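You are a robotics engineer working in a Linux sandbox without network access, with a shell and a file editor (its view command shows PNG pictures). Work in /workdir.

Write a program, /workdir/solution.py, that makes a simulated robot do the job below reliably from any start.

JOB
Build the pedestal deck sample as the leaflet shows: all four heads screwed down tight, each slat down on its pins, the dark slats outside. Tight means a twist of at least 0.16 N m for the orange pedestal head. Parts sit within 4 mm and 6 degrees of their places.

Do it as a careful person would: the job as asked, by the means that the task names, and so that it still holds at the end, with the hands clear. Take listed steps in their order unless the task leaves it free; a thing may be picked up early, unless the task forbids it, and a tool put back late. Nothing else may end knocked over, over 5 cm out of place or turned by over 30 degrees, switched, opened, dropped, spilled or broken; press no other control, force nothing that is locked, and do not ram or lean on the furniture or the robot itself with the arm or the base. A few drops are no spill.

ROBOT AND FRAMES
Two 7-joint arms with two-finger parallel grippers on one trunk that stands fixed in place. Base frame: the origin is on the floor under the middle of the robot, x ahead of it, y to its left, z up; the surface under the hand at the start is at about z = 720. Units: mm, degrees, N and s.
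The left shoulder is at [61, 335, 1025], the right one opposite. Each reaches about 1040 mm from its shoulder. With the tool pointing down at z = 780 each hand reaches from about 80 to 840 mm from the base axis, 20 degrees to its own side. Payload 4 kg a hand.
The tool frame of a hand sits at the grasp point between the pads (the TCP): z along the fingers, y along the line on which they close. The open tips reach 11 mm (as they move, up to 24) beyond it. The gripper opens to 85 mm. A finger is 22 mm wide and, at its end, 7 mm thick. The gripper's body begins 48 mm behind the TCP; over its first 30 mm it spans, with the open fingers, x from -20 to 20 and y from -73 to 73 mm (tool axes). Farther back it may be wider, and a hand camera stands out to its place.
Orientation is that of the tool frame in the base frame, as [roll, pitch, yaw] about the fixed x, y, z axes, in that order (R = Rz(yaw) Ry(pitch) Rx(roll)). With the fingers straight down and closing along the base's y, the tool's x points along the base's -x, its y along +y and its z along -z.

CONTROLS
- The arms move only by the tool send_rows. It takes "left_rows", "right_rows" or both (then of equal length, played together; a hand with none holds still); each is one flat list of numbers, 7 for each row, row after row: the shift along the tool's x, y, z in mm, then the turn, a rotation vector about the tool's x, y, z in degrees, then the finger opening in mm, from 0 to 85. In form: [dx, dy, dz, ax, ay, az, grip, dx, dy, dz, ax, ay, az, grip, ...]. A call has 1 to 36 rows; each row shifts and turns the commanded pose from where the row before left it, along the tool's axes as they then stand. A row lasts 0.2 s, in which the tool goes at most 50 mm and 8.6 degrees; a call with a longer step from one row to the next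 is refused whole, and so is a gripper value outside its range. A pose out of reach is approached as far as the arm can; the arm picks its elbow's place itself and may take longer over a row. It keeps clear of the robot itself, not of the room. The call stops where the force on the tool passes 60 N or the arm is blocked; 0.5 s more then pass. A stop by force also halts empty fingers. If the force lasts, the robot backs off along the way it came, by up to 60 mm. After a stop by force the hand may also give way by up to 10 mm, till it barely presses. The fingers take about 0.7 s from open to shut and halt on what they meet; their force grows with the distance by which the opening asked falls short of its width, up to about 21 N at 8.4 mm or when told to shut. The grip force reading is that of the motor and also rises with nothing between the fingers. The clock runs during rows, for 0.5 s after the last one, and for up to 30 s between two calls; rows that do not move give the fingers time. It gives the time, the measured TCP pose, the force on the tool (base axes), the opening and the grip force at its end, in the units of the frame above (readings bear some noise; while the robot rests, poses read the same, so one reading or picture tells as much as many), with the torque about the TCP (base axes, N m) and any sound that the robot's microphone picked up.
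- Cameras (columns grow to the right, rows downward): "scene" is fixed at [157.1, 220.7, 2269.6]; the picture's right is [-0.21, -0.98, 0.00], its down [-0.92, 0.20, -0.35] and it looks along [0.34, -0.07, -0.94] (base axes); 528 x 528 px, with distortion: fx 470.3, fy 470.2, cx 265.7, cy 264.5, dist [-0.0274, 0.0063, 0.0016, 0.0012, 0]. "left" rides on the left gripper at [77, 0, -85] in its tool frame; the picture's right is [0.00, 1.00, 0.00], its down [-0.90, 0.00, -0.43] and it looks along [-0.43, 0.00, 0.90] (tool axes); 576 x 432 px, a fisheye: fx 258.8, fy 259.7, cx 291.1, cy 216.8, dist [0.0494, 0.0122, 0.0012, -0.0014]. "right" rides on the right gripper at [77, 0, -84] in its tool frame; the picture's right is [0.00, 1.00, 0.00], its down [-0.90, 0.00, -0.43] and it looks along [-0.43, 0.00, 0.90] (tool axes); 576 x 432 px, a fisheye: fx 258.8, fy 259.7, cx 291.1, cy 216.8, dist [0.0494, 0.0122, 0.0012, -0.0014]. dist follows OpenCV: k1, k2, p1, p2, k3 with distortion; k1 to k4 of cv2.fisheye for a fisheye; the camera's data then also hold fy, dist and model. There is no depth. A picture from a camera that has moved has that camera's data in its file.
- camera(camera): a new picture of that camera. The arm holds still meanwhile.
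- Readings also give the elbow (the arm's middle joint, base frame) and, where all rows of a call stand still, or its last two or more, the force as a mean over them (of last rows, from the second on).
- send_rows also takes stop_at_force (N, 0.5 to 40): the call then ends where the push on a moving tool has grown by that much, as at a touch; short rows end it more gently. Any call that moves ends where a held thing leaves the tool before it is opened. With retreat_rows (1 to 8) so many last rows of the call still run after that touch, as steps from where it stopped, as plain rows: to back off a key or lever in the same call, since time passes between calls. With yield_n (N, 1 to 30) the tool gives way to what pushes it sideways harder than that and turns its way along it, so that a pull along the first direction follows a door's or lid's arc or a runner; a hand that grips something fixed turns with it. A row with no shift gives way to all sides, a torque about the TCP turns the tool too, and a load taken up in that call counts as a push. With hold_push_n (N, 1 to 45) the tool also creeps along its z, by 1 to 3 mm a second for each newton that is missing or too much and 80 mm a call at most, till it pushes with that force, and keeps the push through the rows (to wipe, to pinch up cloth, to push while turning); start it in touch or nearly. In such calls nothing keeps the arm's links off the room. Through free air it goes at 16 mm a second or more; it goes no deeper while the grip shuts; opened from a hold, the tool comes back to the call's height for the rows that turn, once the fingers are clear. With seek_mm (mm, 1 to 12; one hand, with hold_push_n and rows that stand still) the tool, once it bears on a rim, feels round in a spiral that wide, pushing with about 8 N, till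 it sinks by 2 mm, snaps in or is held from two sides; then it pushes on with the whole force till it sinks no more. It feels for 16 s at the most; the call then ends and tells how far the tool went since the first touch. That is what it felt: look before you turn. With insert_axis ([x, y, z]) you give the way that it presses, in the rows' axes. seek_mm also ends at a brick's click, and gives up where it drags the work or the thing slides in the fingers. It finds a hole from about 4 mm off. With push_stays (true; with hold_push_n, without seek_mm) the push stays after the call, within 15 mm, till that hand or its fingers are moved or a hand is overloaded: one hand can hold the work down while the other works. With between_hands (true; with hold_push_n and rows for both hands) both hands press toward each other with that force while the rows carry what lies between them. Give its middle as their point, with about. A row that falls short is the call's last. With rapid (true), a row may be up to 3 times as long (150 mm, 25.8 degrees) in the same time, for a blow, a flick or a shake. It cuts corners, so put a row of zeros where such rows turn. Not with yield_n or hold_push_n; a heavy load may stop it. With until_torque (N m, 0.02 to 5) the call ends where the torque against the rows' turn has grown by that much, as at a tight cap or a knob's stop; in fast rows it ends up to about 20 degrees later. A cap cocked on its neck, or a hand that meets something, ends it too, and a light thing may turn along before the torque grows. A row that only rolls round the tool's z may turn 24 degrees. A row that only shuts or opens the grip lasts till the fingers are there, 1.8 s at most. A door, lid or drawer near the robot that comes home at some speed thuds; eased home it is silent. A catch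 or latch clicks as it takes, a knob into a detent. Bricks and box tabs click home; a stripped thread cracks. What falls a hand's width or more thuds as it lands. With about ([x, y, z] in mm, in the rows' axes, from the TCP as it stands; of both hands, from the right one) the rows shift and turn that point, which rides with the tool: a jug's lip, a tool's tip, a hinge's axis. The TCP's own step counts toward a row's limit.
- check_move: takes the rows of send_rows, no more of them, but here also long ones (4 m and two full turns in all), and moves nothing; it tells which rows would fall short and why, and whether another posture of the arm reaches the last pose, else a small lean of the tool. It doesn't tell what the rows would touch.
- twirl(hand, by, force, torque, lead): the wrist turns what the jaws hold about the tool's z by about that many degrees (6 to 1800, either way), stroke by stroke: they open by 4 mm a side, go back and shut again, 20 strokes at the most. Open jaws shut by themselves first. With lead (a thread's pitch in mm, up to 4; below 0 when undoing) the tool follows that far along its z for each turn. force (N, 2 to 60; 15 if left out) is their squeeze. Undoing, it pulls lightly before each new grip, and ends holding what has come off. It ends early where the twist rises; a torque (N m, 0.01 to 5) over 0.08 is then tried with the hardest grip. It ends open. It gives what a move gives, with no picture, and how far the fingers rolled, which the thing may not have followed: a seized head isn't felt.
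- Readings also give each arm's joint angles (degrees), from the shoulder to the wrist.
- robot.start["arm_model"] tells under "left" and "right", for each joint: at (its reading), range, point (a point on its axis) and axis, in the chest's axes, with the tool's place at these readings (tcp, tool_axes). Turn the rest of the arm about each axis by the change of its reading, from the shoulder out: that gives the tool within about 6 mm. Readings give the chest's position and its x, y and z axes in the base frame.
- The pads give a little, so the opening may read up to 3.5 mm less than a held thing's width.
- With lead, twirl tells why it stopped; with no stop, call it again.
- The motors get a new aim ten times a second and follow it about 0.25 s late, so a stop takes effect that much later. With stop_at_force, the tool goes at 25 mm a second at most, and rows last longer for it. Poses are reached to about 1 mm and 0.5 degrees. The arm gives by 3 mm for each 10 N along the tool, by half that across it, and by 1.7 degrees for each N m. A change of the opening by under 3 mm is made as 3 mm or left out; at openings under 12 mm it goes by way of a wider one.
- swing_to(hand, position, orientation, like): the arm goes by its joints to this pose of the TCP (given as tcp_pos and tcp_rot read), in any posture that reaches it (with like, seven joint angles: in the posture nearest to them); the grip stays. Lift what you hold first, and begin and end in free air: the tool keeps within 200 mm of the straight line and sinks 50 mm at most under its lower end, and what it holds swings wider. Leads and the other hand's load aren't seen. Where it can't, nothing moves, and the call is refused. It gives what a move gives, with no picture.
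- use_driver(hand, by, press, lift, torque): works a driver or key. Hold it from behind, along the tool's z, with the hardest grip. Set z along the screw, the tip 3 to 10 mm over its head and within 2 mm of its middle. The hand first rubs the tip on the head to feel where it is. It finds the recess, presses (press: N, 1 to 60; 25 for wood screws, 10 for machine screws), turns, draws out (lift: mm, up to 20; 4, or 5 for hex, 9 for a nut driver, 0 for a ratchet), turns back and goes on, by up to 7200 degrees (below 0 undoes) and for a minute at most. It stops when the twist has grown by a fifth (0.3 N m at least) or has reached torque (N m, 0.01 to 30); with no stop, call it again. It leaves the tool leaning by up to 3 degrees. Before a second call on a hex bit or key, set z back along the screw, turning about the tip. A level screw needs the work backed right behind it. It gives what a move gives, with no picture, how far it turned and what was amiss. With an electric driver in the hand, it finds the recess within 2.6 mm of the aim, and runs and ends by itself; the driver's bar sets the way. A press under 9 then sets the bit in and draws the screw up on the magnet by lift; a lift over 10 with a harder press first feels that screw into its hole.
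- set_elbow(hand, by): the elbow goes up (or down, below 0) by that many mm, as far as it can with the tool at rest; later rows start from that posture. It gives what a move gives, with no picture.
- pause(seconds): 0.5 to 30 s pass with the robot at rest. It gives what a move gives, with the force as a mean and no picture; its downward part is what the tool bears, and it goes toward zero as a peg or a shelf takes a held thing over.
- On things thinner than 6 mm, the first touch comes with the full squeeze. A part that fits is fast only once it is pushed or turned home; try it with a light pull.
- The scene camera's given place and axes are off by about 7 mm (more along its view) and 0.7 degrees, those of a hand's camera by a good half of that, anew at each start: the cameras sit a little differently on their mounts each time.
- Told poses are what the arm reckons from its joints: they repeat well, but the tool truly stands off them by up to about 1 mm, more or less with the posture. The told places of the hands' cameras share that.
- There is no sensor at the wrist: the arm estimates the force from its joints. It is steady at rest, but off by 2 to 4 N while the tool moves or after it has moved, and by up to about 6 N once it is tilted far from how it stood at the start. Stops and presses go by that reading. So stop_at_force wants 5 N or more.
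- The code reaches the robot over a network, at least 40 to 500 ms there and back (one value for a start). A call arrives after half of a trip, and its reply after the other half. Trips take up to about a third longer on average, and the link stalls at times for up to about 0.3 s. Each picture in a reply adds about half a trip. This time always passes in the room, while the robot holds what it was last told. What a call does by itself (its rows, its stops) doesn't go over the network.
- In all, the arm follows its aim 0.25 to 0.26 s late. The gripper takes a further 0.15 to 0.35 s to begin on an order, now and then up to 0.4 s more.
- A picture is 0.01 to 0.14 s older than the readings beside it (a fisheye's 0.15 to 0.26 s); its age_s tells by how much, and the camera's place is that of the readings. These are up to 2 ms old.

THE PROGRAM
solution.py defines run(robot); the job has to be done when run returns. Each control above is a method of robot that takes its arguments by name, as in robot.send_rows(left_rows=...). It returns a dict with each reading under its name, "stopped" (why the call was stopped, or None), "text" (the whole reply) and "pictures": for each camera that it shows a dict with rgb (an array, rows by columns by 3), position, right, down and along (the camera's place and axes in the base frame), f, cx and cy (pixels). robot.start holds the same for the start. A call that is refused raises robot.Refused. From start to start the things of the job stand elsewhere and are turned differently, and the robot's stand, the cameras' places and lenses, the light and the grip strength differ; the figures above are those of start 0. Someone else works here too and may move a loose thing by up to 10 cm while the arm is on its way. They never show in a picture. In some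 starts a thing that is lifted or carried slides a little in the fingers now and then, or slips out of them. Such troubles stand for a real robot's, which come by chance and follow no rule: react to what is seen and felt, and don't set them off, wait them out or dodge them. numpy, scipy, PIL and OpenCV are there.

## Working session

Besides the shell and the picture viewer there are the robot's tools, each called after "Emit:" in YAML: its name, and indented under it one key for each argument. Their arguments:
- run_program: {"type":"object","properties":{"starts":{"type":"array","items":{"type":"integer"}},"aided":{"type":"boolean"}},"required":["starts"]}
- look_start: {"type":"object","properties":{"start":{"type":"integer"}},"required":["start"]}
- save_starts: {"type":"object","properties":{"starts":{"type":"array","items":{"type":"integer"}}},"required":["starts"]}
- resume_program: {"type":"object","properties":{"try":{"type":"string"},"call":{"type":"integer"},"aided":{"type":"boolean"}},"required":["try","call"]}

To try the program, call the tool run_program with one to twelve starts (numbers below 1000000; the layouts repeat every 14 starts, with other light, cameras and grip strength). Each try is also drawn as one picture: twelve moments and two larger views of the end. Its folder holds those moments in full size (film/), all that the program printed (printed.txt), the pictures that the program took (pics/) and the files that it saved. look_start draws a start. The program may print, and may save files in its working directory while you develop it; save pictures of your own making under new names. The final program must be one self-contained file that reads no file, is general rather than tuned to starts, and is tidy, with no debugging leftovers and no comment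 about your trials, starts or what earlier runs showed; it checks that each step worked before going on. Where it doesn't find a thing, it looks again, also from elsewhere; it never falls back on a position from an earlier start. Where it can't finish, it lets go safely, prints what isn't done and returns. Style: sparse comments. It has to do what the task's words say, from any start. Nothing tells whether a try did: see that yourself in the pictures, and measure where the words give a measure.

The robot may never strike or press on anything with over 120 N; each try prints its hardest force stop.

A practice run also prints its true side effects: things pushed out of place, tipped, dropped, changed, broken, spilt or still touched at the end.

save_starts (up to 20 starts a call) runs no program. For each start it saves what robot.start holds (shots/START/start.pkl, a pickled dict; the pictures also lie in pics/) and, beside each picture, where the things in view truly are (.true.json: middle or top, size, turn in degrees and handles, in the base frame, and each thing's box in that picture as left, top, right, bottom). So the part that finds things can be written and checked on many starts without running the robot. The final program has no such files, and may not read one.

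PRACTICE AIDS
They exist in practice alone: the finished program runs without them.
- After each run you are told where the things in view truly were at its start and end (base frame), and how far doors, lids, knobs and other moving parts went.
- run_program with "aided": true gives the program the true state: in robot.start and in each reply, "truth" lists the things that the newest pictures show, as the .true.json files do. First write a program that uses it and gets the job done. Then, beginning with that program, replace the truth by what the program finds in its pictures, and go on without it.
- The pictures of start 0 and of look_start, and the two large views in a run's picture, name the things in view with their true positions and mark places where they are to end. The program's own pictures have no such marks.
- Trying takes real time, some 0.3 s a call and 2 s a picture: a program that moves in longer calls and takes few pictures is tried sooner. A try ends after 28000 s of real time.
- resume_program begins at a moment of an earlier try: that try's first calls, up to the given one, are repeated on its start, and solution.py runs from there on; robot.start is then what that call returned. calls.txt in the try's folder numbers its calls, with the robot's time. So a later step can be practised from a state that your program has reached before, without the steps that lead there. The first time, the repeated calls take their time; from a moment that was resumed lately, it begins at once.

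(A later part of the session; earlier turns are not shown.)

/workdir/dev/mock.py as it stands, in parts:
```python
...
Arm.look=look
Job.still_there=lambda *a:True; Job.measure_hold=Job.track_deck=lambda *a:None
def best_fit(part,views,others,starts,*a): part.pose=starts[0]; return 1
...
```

```bash
cd /workdir; export OMP_NUM_THREADS=1 OPENBLAS_NUM_THREADS=1; sed -i 's/Job.measure_hold=Job.track_deck=lambda \*a:None/Job.measure_hold=Job.track_deck=lambda *a,**k:None/' dev/mock.py; (python3 dev/mock.py 0 1 2 3 4 5 6 > /tmp/m1.txt 2>&1 &  python3 dev/mock.py 7 8 9 10 11 12 13 > /tmp/m2.txt 2>&1; wait); cat /tmp/m1.txt /tmp/m2.txt | sed 's/>([0-9,-]*)//g' | sed 's#[0-9]*/[0-9]*##g' | cut -c1-330; grep -c Trouble /tmp/m1.txt /tmp/m2.txt
```

```text
0 Lhe Rhe Lhe Rhe Lhe Rhe Lhe Lpa Rpa Lpa Rpa Lpa Rpa Lpa Ljo Ljo Lri lean7 Lri Lwa Lsa Lsa Lwa lean1 Lwa | clock 1001 pics 89 reach 727 roll 100 cpu 19
1 Lhe Lhe Lhe Lhe Rpa Lpa Rpa Lpa Rpa Lpa Rpa Lpa Ljo Ljo Lri lean15 Lri Lsa Lwa Lsa Lwa lean10 Lwa Lwa | clock 999 pics 86 reach 727 roll 112 cpu 20
2 Lhe Lhe Lhe Rhe Lhe Lpa Rpa Lpa Rpa Lpa Rpa Lpa Ljo Ljo Lri lean7 Lri Lwa Lsa Lsa Lwa lean1 Lwa | clock 948 pics 83 reach 727 roll 100 cpu 16
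3 Lhe Lhe Lhe Lhe Rpa Lpa Rpa Lpa Rpa Lpa Rpa Lpa Ljo Ljo Lri lean7 Lri Lwa Lsa Lsa Lwa lean1 Lwa | clock 951 pics 83 reach 727 roll 100 cpu 16
4 Lhe Rhe Lhe Rhe Lhe Rhe Lhe Lpa Rpa Lpa Rpa Lpa Rpa Lpa Ljo Ljo Lri lean7 Lri Lwa Lsa Lsa Lwa lean1 Lwa | clock 996 pics 89 reach 727 roll 100 cpu 17
5 Lhe Lhe Rhe Lhe Rhe Lhe Lpa Lpa Rpa Lpa Rpa Lpa Ljo Ljo Lri lean7 Lri Lsa Lwa Lsa Lwa lean1 Lwa | clock 946 pics 83 reach 727 roll 100 cpu 11
6 Lhe Lhe Lhe Rhe Lhe Rpa Lpa Rpa Lpa Rpa Lpa Rpa Lpa Ljo Ljo Lri lean7 Lri Lwa Lsa Lsa Lwa lean1 Lwa | clock 973 pics 86 reach 727 roll 100 cpu 16
7 Lhe Lhe Rhe Lhe Rhe Lhe Rpa Lpa Rpa Lpa Rpa Lpa Rpa Lpa Ljo Ljo Lri lean7 Lri Lwa Lsa Lsa Lwa lean1 Lwa | clock 995 pics 89 reach 727 roll 100 cpu 19
8 Lhe Lhe Lhe Lhe Rpa Lpa Rpa Lpa Rpa Lpa Rpa Lpa Ljo Ljo Lri lean7 Lri Lwa Lsa Lsa Lwa lean1 Lwa | clock 951 pics 83 reach 727 roll 100 cpu 18
9 Lhe Lhe Lhe Rhe Lhe Lpa Rpa Lpa Rpa Lpa Rpa Lpa Ljo Ljo Lri lean6 Lri Lwa Lsa Lsa Lwa lean1 Lwa | clock 949 pics 83 reach 727 roll 100 cpu 17
10 Lhe Lhe Rhe Lhe Rhe Lhe Lpa Rpa Lpa Rpa Lpa Rpa Lpa Ljo Ljo Lri lean7 Lri Lwa Lsa Lsa Lwa lean1 Lwa | clock 973 pics 86 reach 727 roll 100 cpu 16
11 Lhe Lhe Lhe Rhe Lhe Rpa Lpa Rpa Lpa Rpa Lpa Rpa Lpa Ljo Ljo Lri lean7 Lri Lwa Lsa Lsa Lwa lean1 Lwa | clock 975 pics 86 reach 727 roll 100 cpu 17
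12 Lhe Lhe Lhe Lhe Rpa Lpa Rpa Lpa Rpa Lpa Rpa Lpa Ljo Ljo Lri lean7 Lri Lwa Lsa Lsa Lwa lean1 Lwa | clock 950 pics 83 reach 727 roll 100 cpu 18
13 Lhe Lhe Rhe Lhe Rhe Lhe Lpa Lpa Rpa Lpa Rpa lean20 Lpa Ljo Ljo Lri lean7 Lwa Lri Lsa Lsa Lwa lean1 Lwa | clock 945 pics 83 reach 727 roll 100 cpu 13
/tmp/m1.txt:0
/tmp/m2.txt:0
```

```bash
cd /workdir; export OMP_NUM_THREADS=1 OPENBLAS_NUM_THREADS=1; (NEW=1 timeout 400 python3 dev/rp.py 014_start30 > /tmp/r1.txt 2>&1 & NEW=1 timeout 400 python3 dev/rp.py 014_start34 > /tmp/r2.txt 2>&1; wait); grep -v '^#[0-9]* t[0-9]*     [lr] ' /tmp/r1.txt | cut -c1-200 | head -40; tail -4 /tmp/r1.txt | cut -c1-200; tail -4 /tmp/r2.txt | cut -c1-200
```

```text
#26 t42   take_stock 
      head at [ 525.8 -266.5  756.8] yaw 0.0 lean 0.0 | err [-0.2 -0.5 -0.2] yaw 0.0 tilt 0
      head at [ 518.3 -162.7  757.3] yaw 0.0 lean 0.0 | err [ 0.3 -0.7  0.3] yaw 0.0 tilt 0
      head at [ 745.2 -381.8  756.8] yaw -0.0 lean 0.0 | err [ 0.2 -0.8 -0.2] yaw 0.0 tilt 0
      head at [ 653.9 -260.6  756.7] yaw 0.0 lean 0.0 | err [-0.1 -0.6 -0.3] yaw 0.0 tilt 0
#26 t42   take_stock 
      sand at [672.8 618.  740.4] yaw -0.1 lean 0.0 | err [-0.2  0.  -0.6] yaw -0.1 tilt 0
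      sand at [673.9 458.5 740.4] yaw -0.2 lean 0.2 | err [ 0.9  0.5 -0.6] yaw -0.2 tilt 0
#26 t42   take_stock 
      walnut at [673.1 538.  740.1] yaw -0.1 lean 0.1 | err [ 0.1 -0.  -0.9] yaw -0.1 tilt 0
      walnut at [674.3 378.6 740.1] yaw -0.1 lean 0.2 | err [ 1.3  0.6 -0.9] yaw -0.1 tilt 0
#26 t42   take_stock 
      rim at [667.7 687.9 754.4] yaw -0.1 lean 0.0 | err [-0.3 -0.1  0.4] yaw -0.1 tilt 0
      rim at [668.4 732.8 754.7] yaw -0.1 lean 0.1 | err [ 0.4 -0.2  0.7] yaw -0.1 tilt 0
#26 t42   take_stock 
      joist at [673.1  -2.7 749.4] yaw -0.1 lean 0.2 | err [ 0.1 -0.7 -0.6] yaw -0.1 tilt 0
      joist at [673.3 -70.6 750.8] yaw 0.0 lean 0.1 | err [ 0.3 -0.6  0.8] yaw 0.0 tilt 0
#26 t42   take_stock 
      pad at [ 576.  -379.5  735.5] yaw 0.0 lean 0.0 | err [ 0.  -0.5  0.5] yaw 0.0 tilt 0
      pad at [ 667.2 -177.3  734.9] yaw -0.0 lean 0.0 | err [ 0.2 -0.3 -0.1] yaw 0.0 tilt 0
      pad at [ 807.5 -260.4  735. ] yaw -0.0 lean 0.0 | err [ 0.5 -0.4 -0. ] yaw 0.0 tilt 0
      pad at [ 795.4 -166.3  734.9] yaw -0.0 lean 0.0 | err [ 0.4 -0.3 -0.1] yaw 0.0 tilt 0
#26 t42 STEP ('head', 52.0, 85.0)
#28 t57   still_there merit 0.90 moved [ 1.   1.1 -0.1] [-0. -0. -0.]; head at [ 519.3 -161.5  757.1] yaw -30.0 lean 0.1 | err [1.3 0.5 0.1] yaw 0.0 tilt 0
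#30 t60   still_there merit 0.85 moved [-0.8 -0.7 -0.1] [ 0.  -0.1  0. ]; head at [ 518.5 -162.2  757.1] yaw -30.0 lean 0.1 | err [ 0.5 -0.2  0.1] yaw 0.0 tilt 0
#31 t63   grasp left True gap 53.5 of 53 tilt 0
#32 t64   pick done
#34 t69   measure_hold merit 0.87 moved [-0.  -0.2 -0. ] [-0.  -0.5  0. ]; head at [740.  268.5 824.7] yaw -30.0 lean 0.5 | err [-0.   0.5 -0.3] yaw 0.0 tilt 0
#34 t69   track_deck [687.6 183.2 731. ] -0.10
#38 t76   insert done
#39 t76   track_deck [687.3 183.5 731.1] 0.05
#39 t76   inspect [-0.3  0.5] merit 0.84 moved [-0.   0.2 -0.3] [-0.4 -0.3  0.1]; head at [739.6 268.4 793.7] yaw 0.0 lean 0.5 | err [ 0.6  0.4 -0.3] yaw 0.0 tilt 0
#39 t76   fit_part done
#72 t191   track_deck [687.6 183.5 731.3] -0.07
#72 t191   inspect [0.  0.4] merit 0.90 moved [0.4 0.2 0. ] [ 0.2 -0.5 -0. ]; head at [739.9 268.6 782.3] yaw -0.1 lean 0.5 | err [-0.1  0.6  0.3] yaw 0.0 tilt 0
#72 t191   screw done
#72 t191 STEP ('head', 52.0, -85.0)
#74 t195   still_there merit 0.93 moved [ 0.6  0.4 -0.1] [-0. -0. -0.]; head at [ 526.4 -266.1  756.7] yaw -45.0 lean 0.1 | err [ 0.4 -0.1 -0.3] yaw 0.0 tilt 0
#76 t199   still_there merit 0.84 moved [-0.5 -0.2  0.3] [ 0.  -0.1  0. ]; head at [ 525.9 -266.3  757. ] yaw -45.0 lean 0.1 | err [-0.1 -0.3 -0. ] yaw 0.0 tilt 0
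#77 t201   grasp left True gap 53.5 of 53 tilt 7
#129 t353   measure_hold merit 0.80 moved [ 0.2 -0.3 -0.1] [ 0.2 -0.3  0. ]; head at [635.4 267.2 824.8] yaw -44.8 lean 0.1 | err [ 0.4  0.2 -0.2] yaw 0.0 tilt 0
#129 t353   track_deck [687.6 182.9 730.9] -0.12
#130 t354     l 4 to [635.  269.  809.9] err [-0.1 -1.1 -0. ] 15.3 gap 54.0 F [-1.6, -0.4, -0.7] j [-21  99  20  21] t 0.25
diverged at 131
#203 t546     l 15 to [ 560.1 -160.1  910.5] err [42.7 41.7 10.2] 15.3 gap 85.2 F [0.5, -0.3, 0.6] j [-25  24  90  81] t 0.05
#203 t546 !! travel the left arm did not get there (out of reach)
Trouble: the left arm did not get there (out of reach).
diverged at 204
```

Emit:
run_program:
  starts: [0,12,13,43,45,46,48,63,64,65,66,67]
  aided: true

```text
start 0: the program ran to its end; ended at 1233 s after 511 calls; force stops 0; side effects: none; picture: runs/017_start0/film.png
truly, at the start (base frame, mm): black joist pad middle [590.0, -146.0, 735.0], turned -101.0 degrees; black joist pad middle [684.0, -367.0, 735.0], turned 20.0 degrees; black joist pad middle [684.0, -242.0, 735.0], turned 112.0 degrees; black joist pad middle [546.0, -389.0, 735.0], turned 103.0 degrees; aluminum joist middle [673.0, -2.0, 750.0], turned -90.0 degrees; ivory rim board middle [668.0, 688.0, 754.0], turned 0.0 degrees; aluminum joist middle [673.0, -70.0, 750.0], turned -90.0 degrees; ivory rim board middle [668.0, 733.0, 754.0], turned 0.0 degrees; walnut deck slat middle [673.0, 378.0, 741.0], turned 0.0 degrees; sand deck slat middle [673.0, 458.0, 741.0], turned 0.0 degrees; sand deck slat middle [673.0, 618.0, 741.0], turned 0.0 degrees; walnut deck slat middle [673.0, 538.0, 741.0], turned 0.0 degrees; orange pedestal head middle [840.0, -226.0, 753.0], turned -180.0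 degrees; orange pedestal head middle [591.0, -238.0, 757.0], turned -159.0 degrees; orange pedestal head middle [793.0, -148.0, 757.0], turned 145.0 degrees; orange pedestal head middle [770.0, -363.0, 757.0], turned -47.0 degrees
truly, at the end (base frame, mm): black joist pad middle [637.0, 267.0, 790.0], turned 17.0 degrees; black joist pad middle [637.0, 97.0, 790.0], turned 94.0 degrees; aluminum joist middle [689.0, 267.0, 813.0], turned -90.0 degrees; ivory rim board middle [803.0, 182.0, 818.0], turned -90.0 degrees; aluminum joist middle [689.0, 98.0, 813.0], turned -90.0 degrees; ivory rim board middle [575.0, 183.0, 818.0], turned -90.0 degrees; walnut deck slat middle [768.0, 183.0, 832.0], turned 90.0 degrees; sand deck slat middle [715.0, 183.0, 832.0], turned -90.0 degrees; sand deck slat middle [662.0, 183.0, 832.0], turned -90.0 degrees; walnut deck slat middle [609.0, 183.0, 832.0], turned -90.0 degrees; orange pedestal head middle [636.0, 98.0, 782.0], turned -163.0 degrees; orange pedestal head middle [636.0, 268.0, 782.0], turned 148.0 degrees; vice screw bar middle [358.0, -580.0, 926.0], turned to -0.0 degrees (shut 0.0, open 200.0); vice jaw middle [432.0, -580.0, 950.0], slid to -0.0 (shut 0.0, open 80.0)
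truly, parts that move: vice screw bar turns from 0 (shut) to 200 (open) degrees: -0 at the start, -0 to -0 on the way, -0 at the end; vice jaw slides from 0 (shut) to 80 (open) mm: -0 at the start, -0 to -0 on the way, -0 at the end
Trouble: a pad left the fingers.
The deck sample is built.
END clock 1232.5 cpu 37

start 12: the program ran to its end; ended at 1623 s after 575 calls; force stops 0; side effects: none; picture: runs/017_start12/film.png
truly, at the start (base frame, mm): black joist pad middle [554.0, -331.0, 735.0], turned -19.0 degrees; black joist pad middle [699.0, -373.0, 735.0], turned -75.0 degrees; black joist pad middle [789.0, -336.0, 735.0], turned 128.0 degrees; black joist pad middle [830.0, -187.0, 732.0], turned -165.0 degrees; aluminum joist middle [833.0, -12.0, 749.0], turned -92.0 degrees; ivory rim board middle [668.0, 688.0, 754.0], turned 0.0 degrees; aluminum joist middle [673.0, -70.0, 750.0], turned -90.0 degrees; ivory rim board middle [668.0, 733.0, 754.0], turned 0.0 degrees; walnut deck slat middle [673.0, 378.0, 741.0], turned 0.0 degrees; sand deck slat middle [673.0, 458.0, 741.0], turned 0.0 degrees; sand deck slat middle [673.0, 618.0, 741.0], turned 0.0 degrees; walnut deck slat middle [673.0, 538.0, 741.0], turned 0.0 degrees; orange pedestal head middle [573.0, -152.0, 757.0], turned 180.0 degrees; orange pedestal head middle [556.0, -242.0, 757.0], turned 24.0 degrees; orange pedestal head middle [716.0, -140.0, 757.0], turned -179.0 degrees; orange pedestal head middle [668.0, -242.0, 757.0], turned 180.0 degrees
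truly, at the end (base frame, mm): black joist pad middle [740.0, 267.0, 790.0], turned -17.0 degrees; black joist pad middle [740.0, 98.0, 790.0], turned -75.0 degrees; black joist pad middle [636.0, 267.0, 790.0], turned 130.0 degrees; black joist pad middle [636.0, 98.0, 790.0], turned -167.0 degrees; aluminum joist middle [688.0, 97.0, 813.0], turned -90.0 degrees; ivory rim board middle [674.0, 652.0, 747.0], turned 0.0 degrees; aluminum joist middle [689.0, 267.0, 813.0], turned -90.0 degrees; ivory rim board middle [668.0, 733.0, 754.0], turned 0.0 degrees; walnut deck slat middle [673.0, 378.0, 741.0], turned 0.0 degrees; sand deck slat middle [673.0, 458.0, 741.0], turned 0.0 degrees; sand deck slat middle [673.0, 612.0, 741.0], turned 0.0 degrees; walnut deck slat middle [673.0, 538.0, 741.0], turned 0.0 degrees; orange pedestal head middle [740.0, 267.0, 782.0], turned -179.0 degrees; orange pedestal head middle [740.0, 97.0, 782.0], turned 26.0 degrees; orange pedestal head middle [636.0, 267.0, 782.0], turned -178.0 degrees; orange pedestal head middle [636.0, 97.0, 782.0], turned -178.0 degrees
Trouble: a pad left the fingers.
Trouble: the fingers did not get round a pad.
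Trouble: a rim left the fingers.
Trouble: a rim lies awkwardly.
Trouble: a rim lies awkwardly.
Trouble: a rim lies awkwardly.
Trouble: a rim lies awkwardly.
Trouble: a rim lies awkwardly.
Trouble: a rim lies awkwardly.
Trouble: a rim lies awkwardly.
Trouble: a rim lies awkwardly.
Trouble: a rim lies awkwardly.
Trouble: a rim lies awkwardly.
Trouble: a rim lies awkwardly.
Trouble: a rim lies awkwardly.
Trouble: a rim lies awkwardly.
Trouble: a rim lies awkwardly.
Trouble: a rim lies awkwardly.
Not done: rim, rim, sand, sand, walnut, walnut
END clock 1622.4 cpu 247

start 13: the program ran to its end; ended at 1522 s after 567 calls; force stops 0; side effects: none; picture: runs/017_start13/film.png
truly, at the start (base frame, mm): black joist pad middle [548.0, -318.0, 735.0], turned 41.0 degrees; black joist pad middle [757.0, -391.0, 734.0], turned -111.0 degrees; black joist pad middle [829.0, -270.0, 733.0], turned 16.0 degrees; black joist pad middle [518.0, -155.0, 735.0], turned -89.0 degrees; aluminum joist middle [720.0, 2.0, 750.0], turned 92.0 degrees; ivory rim board middle [668.0, 688.0, 754.0], turned 0.0 degrees; aluminum joist middle [683.0, -66.0, 750.0], turned 89.0 degrees; ivory rim board middle [668.0, 733.0, 754.0], turned 0.0 degrees; walnut deck slat middle [526.0, 262.0, 741.0], turned 86.0 degrees; sand deck slat middle [673.0, 458.0, 741.0], turned 0.0 degrees; sand deck slat middle [673.0, 618.0, 741.0], turned 0.0 degrees; walnut deck slat middle [673.0, 538.0, 741.0], turned 0.0 degrees; orange pedestal head middle [525.0, 61.0, 757.0], turned -67.0 degrees; orange pedestal head middle [527.0, -227.0, 757.0], turned 108.0 degrees; orange pedestal head middle [700.0, -229.0, 757.0], turned -34.0 degrees; orange pedestal head middle [553.0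, -406.0, 752.0], turned -66.0 degrees
truly, at the end (base frame, mm): black joist pad middle [740.0, 98.0, 790.0], turned 41.0 degrees; black joist pad middle [636.0, 98.0, 790.0], turned -125.0 degrees; black joist pad middle [636.0, 267.0, 790.0], turned 14.0 degrees; aluminum joist middle [688.0, 269.0, 813.0], turned 90.0 degrees; ivory rim board middle [802.0, 183.0, 818.0], turned -90.0 degrees; aluminum joist middle [688.0, 98.0, 813.0], turned 90.0 degrees; ivory rim board middle [574.0, 184.0, 818.0], turned -90.0 degrees; walnut deck slat middle [608.0, 183.0, 832.0], turned 90.0 degrees; sand deck slat middle [714.0, 184.0, 832.0], turned -90.0 degrees; sand deck slat middle [661.0, 183.0, 832.0], turned -90.0 degrees; walnut deck slat middle [767.0, 183.0, 832.0], turned 90.0 degrees; orange pedestal head middle [740.0, 98.0, 782.0], turned 110.0 degrees; orange pedestal head middle [636.0, 268.0, 782.0], turned -33.0 degrees; orange pedestal head middle [636.0, 98.0, 782.0], turned -68.0 degrees; vice screw bar middle [358.0, -580.0, 926.0], turned to -0.0 degrees (shut 0.0, open 200.0); vice jaw middle [433.0, -580.0, 950.0], slid to -0.0 (shut 0.0, open 80.0)
truly, parts that move: vice screw bar turns from 0 (shut) to 200 (open) degrees: -0 at the start, -0 to -0 on the way, -0 at the end; vice jaw slides from 0 (shut) to 80 (open) mm: -0 at the start, -0 to -0 on the way, -0 at the end
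Trouble: a pad is not where it was.
Trouble: a walnut cannot be seated as it is held.
Trouble: a walnut cannot be seated as it is held.
The deck sample is built.
END clock 1521.3 cpu 58

start 43: the program ran to its end; ended at 1149 s after 523 calls; force stops 0; side effects: none; picture: runs/017_start43/film.png
truly, at the start (base frame, mm): black joist pad middle [728.0, -315.0, 735.0], turned 145.0 degrees; black joist pad middle [770.0, -396.0, 732.0], turned 159.0 degrees; black joist pad middle [831.0, -278.0, 735.0], turned -157.0 degrees; black joist pad middle [590.0, -384.0, 735.0], turned 66.0 degrees; aluminum joist middle [739.0, -18.0, 750.0], turned -92.0 degrees; ivory rim board middle [718.0, 688.0, 754.0], turned 0.0 degrees; aluminum joist middle [723.0, -70.0, 750.0], turned -90.0 degrees; ivory rim board middle [718.0, 733.0, 754.0], turned 0.0 degrees; walnut deck slat middle [676.0, 386.0, 741.0], turned 0.0 degrees; sand deck slat middle [723.0, 458.0, 741.0], turned 0.0 degrees; sand deck slat middle [723.0, 618.0, 741.0], turned 0.0 degrees; walnut deck slat middle [723.0, 538.0, 741.0], turned 0.0 degrees; orange pedestal head middle [549.0, 8.0, 754.0], turned -51.0 degrees; orange pedestal head middle [583.0, -177.0, 757.0], turned 158.0 degrees; orange pedestal head middle [552.0, 100.0, 755.0], turned 175.0 degrees; orange pedestal head middle [678.0, -208.0, 757.0], turned 5.0 degrees
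truly, at the end (base frame, mm): black joist pad middle [681.0, 101.0, 790.0], turned 171.0 degrees; black joist pad middle [682.0, 270.0, 790.0], turned -159.0 degrees; aluminum joist middle [733.0, 270.0, 813.0], turned -90.0 degrees; ivory rim board middle [847.0, 185.0, 818.0], turned -90.0 degrees; aluminum joist middle [734.0, 100.0, 813.0], turned -90.0 degrees; ivory rim board middle [620.0, 185.0, 818.0], turned -90.0 degrees; walnut deck slat middle [654.0, 185.0, 832.0], turned -89.0 degrees; sand deck slat middle [708.0, 185.0, 832.0], turned -90.0 degrees; sand deck slat middle [761.0, 185.0, 832.0], turned -90.0 degrees; walnut deck slat middle [813.0, 186.0, 832.0], turned 90.0 degrees; orange pedestal head middle [682.0, 270.0, 782.0], turned 172.0 degrees; vice screw bar middle [408.0, -580.0, 926.0], turned to -0.0 degrees (shut 0.0, open 200.0); vice jaw middle [482.0, -580.0, 950.0], slid to -0.0 (shut 0.0, open 80.0)
truly, parts that move: vice screw bar turns from 0 (shut) to 200 (open) degrees: -0 at the start, -0 to -0 on the way, -0 at the end; vice jaw slides from 0 (shut) to 80 (open) mm: -0 at the start, -0 to -0 on the way, -0 at the end
Trouble: a pad left the fingers.
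The deck sample is built.
END clock 1149.1 cpu 48

start 45: the program ran to its end; ended at 1428 s after 592 calls; force stops 0; side effects: none; picture: runs/017_start45/film.png
truly, at the start (base frame, mm): black joist pad middle [738.0, -323.0, 735.0], turned -162.0 degrees; black joist pad middle [641.0, -379.0, 735.0], turned 25.0 degrees; black joist pad middle [805.0, -160.0, 735.0], turned 149.0 degrees; black joist pad middle [816.0, -274.0, 735.0], turned -9.0 degrees; aluminum joist middle [637.0, -6.0, 750.0], turned 98.0 degrees; ivory rim board middle [668.0, 688.0, 754.0], turned 0.0 degrees; aluminum joist middle [673.0, -70.0, 750.0], turned -90.0 degrees; ivory rim board middle [668.0, 733.0, 754.0], turned 0.0 degrees; walnut deck slat middle [673.0, 378.0, 741.0], turned 0.0 degrees; sand deck slat middle [673.0, 458.0, 741.0], turned 0.0 degrees; sand deck slat middle [673.0, 618.0, 741.0], turned 0.0 degrees; walnut deck slat middle [673.0, 538.0, 741.0], turned 0.0 degrees; orange pedestal head middle [575.0, -133.0, 757.0], turned -113.0 degrees; orange pedestal head middle [589.0, -235.0, 757.0], turned -127.0 degrees; orange pedestal head middle [550.0, -355.0, 757.0], turned -60.0 degrees; orange pedestal head middle [685.0, -239.0, 757.0], turned 129.0 degrees
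truly, at the end (base frame, mm): black joist pad middle [740.0, 98.0, 790.0], turned -163.0 degrees; black joist pad middle [636.0, 97.0, 790.0], turned -11.0 degrees; aluminum joist middle [687.0, 267.0, 813.0], turned 90.0 degrees; ivory rim board middle [801.0, 183.0, 818.0], turned -90.0 degrees; aluminum joist middle [688.0, 99.0, 813.0], turned 90.0 degrees; ivory rim board middle [573.0, 182.0, 818.0], turned -90.0 degrees; walnut deck slat middle [608.0, 183.0, 832.0], turned -90.0 degrees; sand deck slat middle [714.0, 183.0, 832.0], turned -90.0 degrees; sand deck slat middle [661.0, 182.0, 832.0], turned -90.0 degrees; walnut deck slat middle [767.0, 183.0, 832.0], turned 90.0 degrees; orange pedestal head middle [740.0, 98.0, 782.0], turned -126.0 degrees; orange pedestal head middle [636.0, 98.0, 782.0], turned 130.0 degrees; vice screw bar middle [358.0, -580.0, 926.0], turned to -0.0 degrees (shut 0.0, open 200.0); vice jaw middle [433.0, -580.0, 950.0], slid to -0.0 (shut 0.0, open 80.0)
truly, parts that move: vice screw bar turns from 0 (shut) to 200 (open) degrees: -0 at the start, -0 to -0 on the way, -0 at the end; vice jaw slides from 0 (shut) to 80 (open) mm: -0 at the start, -0 to -0 on the way, -0 at the end
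Trouble: the fingers did not get round a pad.
Trouble: a joist left the fingers.
Trouble: a joist does not sit in the fingers as it did.
Trouble: a joist left the fingers.
Trouble: a walnut cannot be seated as it is held.
The deck sample is built.
END clock 1428.0 cpu 117

start 46: the program ran to its end; ended at 1267 s after 527 calls; force stops 0; side effects: none; picture: runs/017_start46/film.png
truly, at the start (base frame, mm): black joist pad middle [561.0, -364.0, 735.0], turned -180.0 degrees; black joist pad middle [546.0, -142.0, 735.0], turned -51.0 degrees; black joist pad middle [689.0, -234.0, 735.0], turned 126.0 degrees; black joist pad middle [827.0, -232.0, 733.0], turned -24.0 degrees; aluminum joist middle [542.0, 144.0, 750.0], turned -178.0 degrees; ivory rim board middle [668.0, 688.0, 754.0], turned 0.0 degrees; aluminum joist middle [703.0, -5.0, 750.0], turned -100.0 degrees; ivory rim board middle [668.0, 733.0, 754.0], turned 0.0 degrees; walnut deck slat middle [673.0, 378.0, 741.0], turned 0.0 degrees; sand deck slat middle [673.0, 458.0, 741.0], turned 0.0 degrees; sand deck slat middle [673.0, 618.0, 741.0], turned 0.0 degrees; walnut deck slat middle [673.0, 538.0, 741.0], turned 0.0 degrees; orange pedestal head middle [669.0, -133.0, 757.0], turned -163.0 degrees; orange pedestal head middle [691.0, -367.0, 757.0], turned 3.0 degrees; orange pedestal head middle [842.0, -153.0, 752.0], turned -80.0 degrees; orange pedestal head middle [768.0, -373.0, 757.0], turned -2.0 degrees
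truly, at the end (base frame, mm): black joist pad middle [741.0, 97.0, 790.0], turned 128.0 degrees; black joist pad middle [637.0, 97.0, 790.0], turned -18.0 degrees; aluminum joist middle [688.0, 98.0, 813.0], turned -90.0 degrees; ivory rim board middle [802.0, 182.0, 818.0], turned -91.0 degrees; aluminum joist middle [689.0, 267.0, 813.0], turned -90.0 degrees; ivory rim board middle [575.0, 184.0, 818.0], turned -91.0 degrees; walnut deck slat middle [769.0, 182.0, 832.0], turned 90.0 degrees; sand deck slat middle [714.0, 182.0, 832.0], turned -90.0 degrees; sand deck slat middle [662.0, 182.0, 832.0], turned -90.0 degrees; walnut deck slat middle [610.0, 183.0, 832.0], turned -91.0 degrees; orange pedestal head middle [740.0, 97.0, 782.0], turned 5.0 degrees; orange pedestal head middle [636.0, 98.0, 782.0], turned -79.0 degrees; vice screw bar middle [358.0, -580.0, 926.0], turned to -0.0 degrees (shut 0.0, open 200.0); vice jaw middle [432.0, -580.0, 950.0], slid to -0.0 (shut 0.0, open 80.0)
truly, parts that move: vice screw bar turns from 0 (shut) to 200 (open) degrees: -0 at the start, -0 to -0 on the way, -0 at the end; vice jaw slides from 0 (shut) to 80 (open) mm: -0 at the start, -0 to -0 on the way, -0 at the end
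Trouble: a head is not where it was.
Trouble: a sand left the fingers.
The deck sample is built.
END clock 1267.2 cpu 50

start 48: the program ran to its end; ended at 1374 s after 502 calls; force stops 0; side effects: none; picture: runs/017_start48/film.png
truly, at the start (base frame, mm): black joist pad middle [577.0, -365.0, 735.0], turned -99.0 degrees; black joist pad middle [686.0, -396.0, 732.0], turned 16.0 degrees; black joist pad middle [825.0, -153.0, 734.0], turned 117.0 degrees; black joist pad middle [675.0, -226.0, 735.0], turned 180.0 degrees; aluminum joist middle [673.0, -2.0, 750.0], turned -90.0 degrees; ivory rim board middle [668.0, 688.0, 754.0], turned 0.0 degrees; aluminum joist middle [673.0, -70.0, 750.0], turned -90.0 degrees; ivory rim board middle [668.0, 733.0, 754.0], turned 0.0 degrees; walnut deck slat middle [673.0, 378.0, 741.0], turned 0.0 degrees; sand deck slat middle [673.0, 458.0, 741.0], turned 0.0 degrees; sand deck slat middle [673.0, 618.0, 741.0], turned 0.0 degrees; walnut deck slat middle [673.0, 538.0, 741.0], turned 0.0 degrees; orange pedestal head middle [516.0, -142.0, 757.0], turned -50.0 degrees; orange pedestal head middle [771.0, -350.0, 757.0], turned -48.0 degrees; orange pedestal head middle [559.0, -233.0, 757.0], turned 142.0 degrees; orange pedestal head middle [679.0, -152.0, 757.0], turned -106.0 degrees
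truly, at the end (base frame, mm): black joist pad middle [741.0, 98.0, 790.0], turned -101.0 degrees; black joist pad middle [637.0, 98.0, 790.0], turned 119.0 degrees; aluminum joist middle [688.0, 267.0, 813.0], turned -90.0 degrees; ivory rim board middle [802.0, 182.0, 818.0], turned -90.0 degrees; aluminum joist middle [689.0, 97.0, 813.0], turned -90.0 degrees; ivory rim board middle [575.0, 182.0, 818.0], turned -90.0 degrees; walnut deck slat middle [609.0, 182.0, 832.0], turned -90.0 degrees; sand deck slat middle [715.0, 182.0, 832.0], turned -90.0 degrees; sand deck slat middle [662.0, 182.0, 832.0], turned -90.0 degrees; walnut deck slat middle [768.0, 183.0, 832.0], turned 90.0 degrees; orange pedestal head middle [636.0, 97.0, 782.0], turned -47.0 degrees; orange pedestal head middle [740.0, 98.0, 782.0], turned 144.0 degrees; orange pedestal head middle [636.0, 267.0, 782.0], turned -118.0 degrees; vice screw bar middle [358.0, -580.0, 926.0], turned to -0.0 degrees (shut 0.0, open 200.0); vice jaw middle [432.0, -580.0, 950.0], slid to -0.0 (shut 0.0, open 80.0)
truly, parts that move: vice screw bar turns from 0 (shut) to 200 (open) degrees: -0 at the start, -0 to -0 on the way, -0 at the end; vice jaw slides from 0 (shut) to 80 (open) mm: -0 at the start, -0 to -0 on the way, -0 at the end
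Trouble: a joist left the fingers.
The deck sample is built.
END clock 1374.1 cpu 48

start 63: the program ran to its end; ended at 1335 s after 510 calls; force stops 0; side effects: none; picture: runs/017_start63/film.png
truly, at the start (base frame, mm): black joist pad middle [558.0, -306.0, 735.0], turned 177.0 degrees; black joist pad middle [572.0, -378.0, 735.0], turned -145.0 degrees; black joist pad middle [774.0, -169.0, 735.0], turned -47.0 degrees; black joist pad middle [661.0, -350.0, 735.0], turned -39.0 degrees; aluminum joist middle [673.0, -2.0, 750.0], turned -90.0 degrees; ivory rim board middle [668.0, 688.0, 754.0], turned 0.0 degrees; aluminum joist middle [673.0, -70.0, 750.0], turned -90.0 degrees; ivory rim board middle [668.0, 733.0, 754.0], turned 0.0 degrees; walnut deck slat middle [673.0, 378.0, 741.0], turned 0.0 degrees; sand deck slat middle [673.0, 458.0, 741.0], turned 0.0 degrees; sand deck slat middle [673.0, 618.0, 741.0], turned 0.0 degrees; walnut deck slat middle [673.0, 538.0, 741.0], turned 0.0 degrees; orange pedestal head middle [744.0, -354.0, 757.0], turned -152.0 degrees; orange pedestal head middle [580.0, -142.0, 757.0], turned -60.0 degrees; orange pedestal head middle [668.0, -152.0, 757.0], turned 180.0 degrees; orange pedestal head middle [776.0, -244.0, 757.0], turned 86.0 degrees
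truly, at the end (base frame, mm): black joist pad middle [635.0, 98.0, 790.0], turned -45.0 degrees; black joist pad middle [635.0, 267.0, 790.0], turned -41.0 degrees; aluminum joist middle [687.0, 268.0, 813.0], turned -90.0 degrees; ivory rim board middle [801.0, 183.0, 818.0], turned -90.0 degrees; aluminum joist middle [687.0, 98.0, 813.0], turned -90.0 degrees; ivory rim board middle [573.0, 184.0, 818.0], turned -90.0 degrees; walnut deck slat middle [608.0, 183.0, 832.0], turned -90.0 degrees; sand deck slat middle [713.0, 184.0, 832.0], turned -90.0 degrees; sand deck slat middle [662.0, 183.0, 832.0], turned -90.0 degrees; walnut deck slat middle [767.0, 184.0, 832.0], turned 90.0 degrees; orange pedestal head middle [635.0, 268.0, 782.0], turned -151.0 degrees; orange pedestal head middle [635.0, 98.0, 782.0], turned 69.0 degrees; vice screw bar middle [358.0, -580.0, 926.0], turned to -0.0 degrees (shut 0.0, open 200.0); vice jaw middle [432.0, -580.0, 950.0], slid to -0.0 (shut 0.0, open 80.0)
truly, parts that move: vice screw bar turns from 0 (shut) to 200 (open) degrees: -0 at the start, -0 to -0 on the way, -0 at the end; vice jaw slides from 0 (shut) to 80 (open) mm: -0 at the start, -0 to -0 on the way, -0 at the end
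Trouble: a sand left the fingers.
The deck sample is built.
END clock 1334.8 cpu 45

start 64: the program ran to its end; ended at 1424 s after 551 calls; force stops 0; side effects: none; picture: runs/017_start64/film.png
truly, at the start (base frame, mm): black joist pad middle [793.0, -223.0, 735.0], turned -152.0 degrees; black joist pad middle [673.0, -376.0, 735.0], turned -34.0 degrees; black joist pad middle [763.0, -152.0, 735.0], turned -90.0 degrees; black joist pad middle [815.0, -319.0, 735.0], turned 177.0 degrees; aluminum joist middle [673.0, -2.0, 750.0], turned -90.0 degrees; ivory rim board middle [668.0, 688.0, 754.0], turned 0.0 degrees; aluminum joist middle [673.0, -70.0, 750.0], turned -90.0 degrees; ivory rim board middle [668.0, 733.0, 754.0], turned 0.0 degrees; walnut deck slat middle [673.0, 378.0, 741.0], turned 0.0 degrees; sand deck slat middle [673.0, 458.0, 741.0], turned 0.0 degrees; sand deck slat middle [673.0, 618.0, 741.0], turned 0.0 degrees; walnut deck slat middle [673.0, 538.0, 741.0], turned 0.0 degrees; orange pedestal head middle [536.0, -140.0, 757.0], turned -84.0 degrees; orange pedestal head middle [667.0, -214.0, 757.0], turned -171.0 degrees; orange pedestal head middle [662.0, -132.0, 757.0], turned 102.0 degrees; orange pedestal head middle [520.0, -343.0, 757.0], turned -176.0 degrees
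truly, at the end (base frame, mm): black joist pad middle [740.0, 98.0, 790.0], turned -90.0 degrees; black joist pad middle [636.0, 97.0, 790.0], turned 177.0 degrees; aluminum joist middle [688.0, 268.0, 813.0], turned -90.0 degrees; ivory rim board middle [802.0, 183.0, 818.0], turned -90.0 degrees; aluminum joist middle [688.0, 98.0, 813.0], turned -90.0 degrees; ivory rim board middle [574.0, 181.0, 818.0], turned -90.0 degrees; walnut deck slat middle [609.0, 182.0, 832.0], turned -90.0 degrees; sand deck slat middle [714.0, 183.0, 832.0], turned -90.0 degrees; sand deck slat middle [661.0, 182.0, 832.0], turned -90.0 degrees; walnut deck slat middle [768.0, 183.0, 832.0], turned 90.0 degrees; orange pedestal head middle [635.0, 267.0, 782.0], turned -160.0 degrees; orange pedestal head middle [740.0, 98.0, 782.0], turned 103.0 degrees; orange pedestal head middle [636.0, 97.0, 782.0], turned -174.0 degrees; vice screw bar middle [358.0, -580.0, 926.0], turned to -0.0 degrees (shut 0.0, open 200.0); vice jaw middle [432.0, -580.0, 950.0], slid to -0.0 (shut 0.0, open 80.0)
truly, parts that move: vice screw bar turns from 0 (shut) to 200 (open) degrees: -0 at the start, -0 to -0 on the way, -0 at the end; vice jaw slides from 0 (shut) to 80 (open) mm: -0 at the start, -0 to -0 on the way, -0 at the end
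Trouble: a head left the fingers.
Trouble: a head does not sit in the fingers as it did.
The deck sample is built.
END clock 1423.9 cpu 54

start 65: the program ran to its end; ended at 1172 s after 464 calls; force stops 0; side effects: none; picture: runs/017_start65/film.png
truly, at the start (base frame, mm): black joist pad middle [520.0, -321.0, 735.0], turned 143.0 degrees; black joist pad middle [645.0, -391.0, 734.0], turned -168.0 degrees; black joist pad middle [804.0, -159.0, 735.0], turned 82.0 degrees; black joist pad middle [652.0, -321.0, 735.0], turned -175.0 degrees; aluminum joist middle [817.0, 9.0, 750.0], turned -91.0 degrees; ivory rim board middle [668.0, 688.0, 754.0], turned 0.0 degrees; aluminum joist middle [673.0, -70.0, 750.0], turned -90.0 degrees; ivory rim board middle [668.0, 733.0, 754.0], turned 0.0 degrees; walnut deck slat middle [673.0, 378.0, 741.0], turned 0.0 degrees; sand deck slat middle [673.0, 458.0, 741.0], turned 0.0 degrees; sand deck slat middle [673.0, 618.0, 741.0], turned 0.0 degrees; walnut deck slat middle [673.0, 538.0, 741.0], turned 0.0 degrees; orange pedestal head middle [583.0, -142.0, 757.0], turned 41.0 degrees; orange pedestal head middle [573.0, -242.0, 757.0], turned 180.0 degrees; orange pedestal head middle [767.0, -329.0, 757.0], turned 10.0 degrees; orange pedestal head middle [713.0, -186.0, 757.0], turned -115.0 degrees
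truly, at the end (base frame, mm): black joist pad middle [636.0, 98.0, 790.0], turned 178.0 degrees; black joist pad middle [739.0, 97.0, 790.0], turned -175.0 degrees; aluminum joist middle [688.0, 98.0, 813.0], turned -90.0 degrees; ivory rim board middle [803.0, 181.0, 818.0], turned -91.0 degrees; aluminum joist middle [690.0, 267.0, 813.0], turned -90.0 degrees; ivory rim board middle [575.0, 184.0, 818.0], turned -91.0 degrees; walnut deck slat middle [768.0, 182.0, 832.0], turned 89.0 degrees; sand deck slat middle [715.0, 182.0, 832.0], turned -91.0 degrees; sand deck slat middle [662.0, 183.0, 832.0], turned -90.0 degrees; walnut deck slat middle [609.0, 183.0, 832.0], turned -90.0 degrees; orange pedestal head middle [740.0, 97.0, 782.0], turned 160.0 degrees; orange pedestal head middle [636.0, 98.0, 782.0], turned 11.0 degrees; orange pedestal head middle [638.0, 268.0, 782.0], turned -114.0 degrees; vice screw bar middle [358.0, -580.0, 926.0], turned to -0.0 degrees (shut 0.0, open 200.0); vice jaw middle [432.0, -580.0, 950.0], slid to -0.0 (shut 0.0, open 80.0)
truly, parts that move: vice screw bar turns from 0 (shut) to 200 (open) degrees: -0 at the start, -0 to -0 on the way, -0 at the end; vice jaw slides from 0 (shut) to 80 (open) mm: -0 at the start, -0 to -0 on the way, -0 at the end
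The deck sample is built.
END clock 1171.7 cpu 35

start 66: the program ran to its end; ended at 1280 s after 509 calls; force stops 0; side effects: none; picture: runs/017_start66/film.png
truly, at the start (base frame, mm): black joist pad middle [539.0, -266.0, 735.0], turned 177.0 degrees; black joist pad middle [690.0, -366.0, 735.0], turned -61.0 degrees; black joist pad middle [780.0, -332.0, 735.0], turned 111.0 degrees; black joist pad middle [825.0, -227.0, 735.0], turned -112.0 degrees; aluminum joist middle [673.0, -2.0, 750.0], turned -90.0 degrees; ivory rim board middle [668.0, 688.0, 754.0], turned 0.0 degrees; aluminum joist middle [673.0, -70.0, 750.0], turned -90.0 degrees; ivory rim board middle [668.0, 733.0, 754.0], turned 0.0 degrees; walnut deck slat middle [673.0, 378.0, 741.0], turned 0.0 degrees; sand deck slat middle [624.0, 471.0, 741.0], turned -2.0 degrees; sand deck slat middle [673.0, 618.0, 741.0], turned 0.0 degrees; walnut deck slat middle [673.0, 538.0, 741.0], turned 0.0 degrees; orange pedestal head middle [517.0, -182.0, 757.0], turned 69.0 degrees; orange pedestal head middle [694.0, -144.0, 757.0], turned 15.0 degrees; orange pedestal head middle [785.0, -127.0, 757.0], turned -93.0 degrees; orange pedestal head middle [579.0, -363.0, 757.0], turned 155.0 degrees
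truly, at the end (base frame, mm): black joist pad middle [740.0, 97.0, 790.0], turned -61.0 degrees; black joist pad middle [637.0, 97.0, 790.0], turned -96.0 degrees; aluminum joist middle [688.0, 267.0, 813.0], turned -89.0 degrees; ivory rim board middle [802.0, 183.0, 818.0], turned -90.0 degrees; aluminum joist middle [689.0, 97.0, 813.0], turned -89.0 degrees; ivory rim board middle [574.0, 181.0, 818.0], turned -90.0 degrees; walnut deck slat middle [609.0, 181.0, 832.0], turned -89.0 degrees; sand deck slat middle [662.0, 182.0, 832.0], turned -89.0 degrees; sand deck slat middle [715.0, 182.0, 832.0], turned -90.0 degrees; walnut deck slat middle [767.0, 182.0, 832.0], turned 91.0 degrees; orange pedestal head middle [740.0, 97.0, 782.0], turned 17.0 degrees; orange pedestal head middle [636.0, 97.0, 782.0], turned -91.0 degrees; orange pedestal head middle [636.0, 267.0, 782.0], turned 157.0 degrees; vice screw bar middle [358.0, -580.0, 926.0], turned to -0.0 degrees (shut 0.0, open 200.0); vice jaw middle [432.0, -580.0, 950.0], slid to -0.0 (shut 0.0, open 80.0)
truly, parts that move: vice screw bar turns from 0 (shut) to 200 (open) degrees: -0 at the start, -0 to -0 on the way, -0 at the end; vice jaw slides from 0 (shut) to 80 (open) mm: -0 at the start, -0 to -0 on the way, -0 at the end
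Trouble: a walnut cannot be seated as it is held.
The deck sample is built.
END clock 1279.9 cpu 45

start 67: the program ran to its end; ended at 1243 s after 538 calls; force stops 0; side effects: none; picture: runs/017_start67/film.png
truly, at the start (base frame, mm): black joist pad middle [526.0, -381.0, 735.0], turned 179.0 degrees; black joist pad middle [681.0, -394.0, 732.0], turned -119.0 degrees; black joist pad middle [763.0, -152.0, 735.0], turned -90.0 degrees; black joist pad middle [809.0, -223.0, 735.0], turned 65.0 degrees; aluminum joist middle [673.0, -2.0, 750.0], turned -90.0 degrees; ivory rim board middle [668.0, 688.0, 754.0], turned 0.0 degrees; aluminum joist middle [673.0, -70.0, 750.0], turned -90.0 degrees; ivory rim board middle [668.0, 733.0, 754.0], turned 0.0 degrees; walnut deck slat middle [673.0, 378.0, 741.0], turned 0.0 degrees; sand deck slat middle [673.0, 458.0, 741.0], turned 0.0 degrees; sand deck slat middle [673.0, 618.0, 741.0], turned 0.0 degrees; walnut deck slat middle [639.0, 539.0, 741.0], turned -178.0 degrees; orange pedestal head middle [532.0, -137.0, 757.0], turned -47.0 degrees; orange pedestal head middle [786.0, -349.0, 757.0], turned 149.0 degrees; orange pedestal head middle [657.0, -169.0, 757.0], turned -90.0 degrees; orange pedestal head middle [647.0, -278.0, 757.0], turned 11.0 degrees
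truly, at the end (base frame, mm): black joist pad middle [636.0, 98.0, 790.0], turned -132.0 degrees; aluminum joist middle [687.0, 267.0, 813.0], turned -90.0 degrees; ivory rim board middle [801.0, 183.0, 818.0], turned -90.0 degrees; aluminum joist middle [688.0, 98.0, 813.0], turned -90.0 degrees; ivory rim board middle [574.0, 182.0, 818.0], turned -90.0 degrees; walnut deck slat middle [609.0, 182.0, 832.0], turned -90.0 degrees; sand deck slat middle [714.0, 183.0, 832.0], turned -89.0 degrees; sand deck slat middle [662.0, 183.0, 832.0], turned -90.0 degrees; walnut deck slat middle [767.0, 183.0, 832.0], turned -90.0 degrees; orange pedestal head middle [636.0, 98.0, 782.0], turned 150.0 degrees; vice screw bar middle [358.0, -580.0, 926.0], turned to -0.0 degrees (shut 0.0, open 200.0); vice jaw middle [433.0, -580.0, 950.0], slid to -0.0 (shut 0.0, open 80.0)
truly, parts that move: vice screw bar turns from 0 (shut) to 200 (open) degrees: -0 at the start, -0 to -0 on the way, -0 at the end; vice jaw slides from 0 (shut) to 80 (open) mm: -0 at the start, -0 to -0 on the way, -0 at the end
Trouble: a walnut cannot be seated as it is held.
The deck sample is built.
END clock 1242.8 cpu 48
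```

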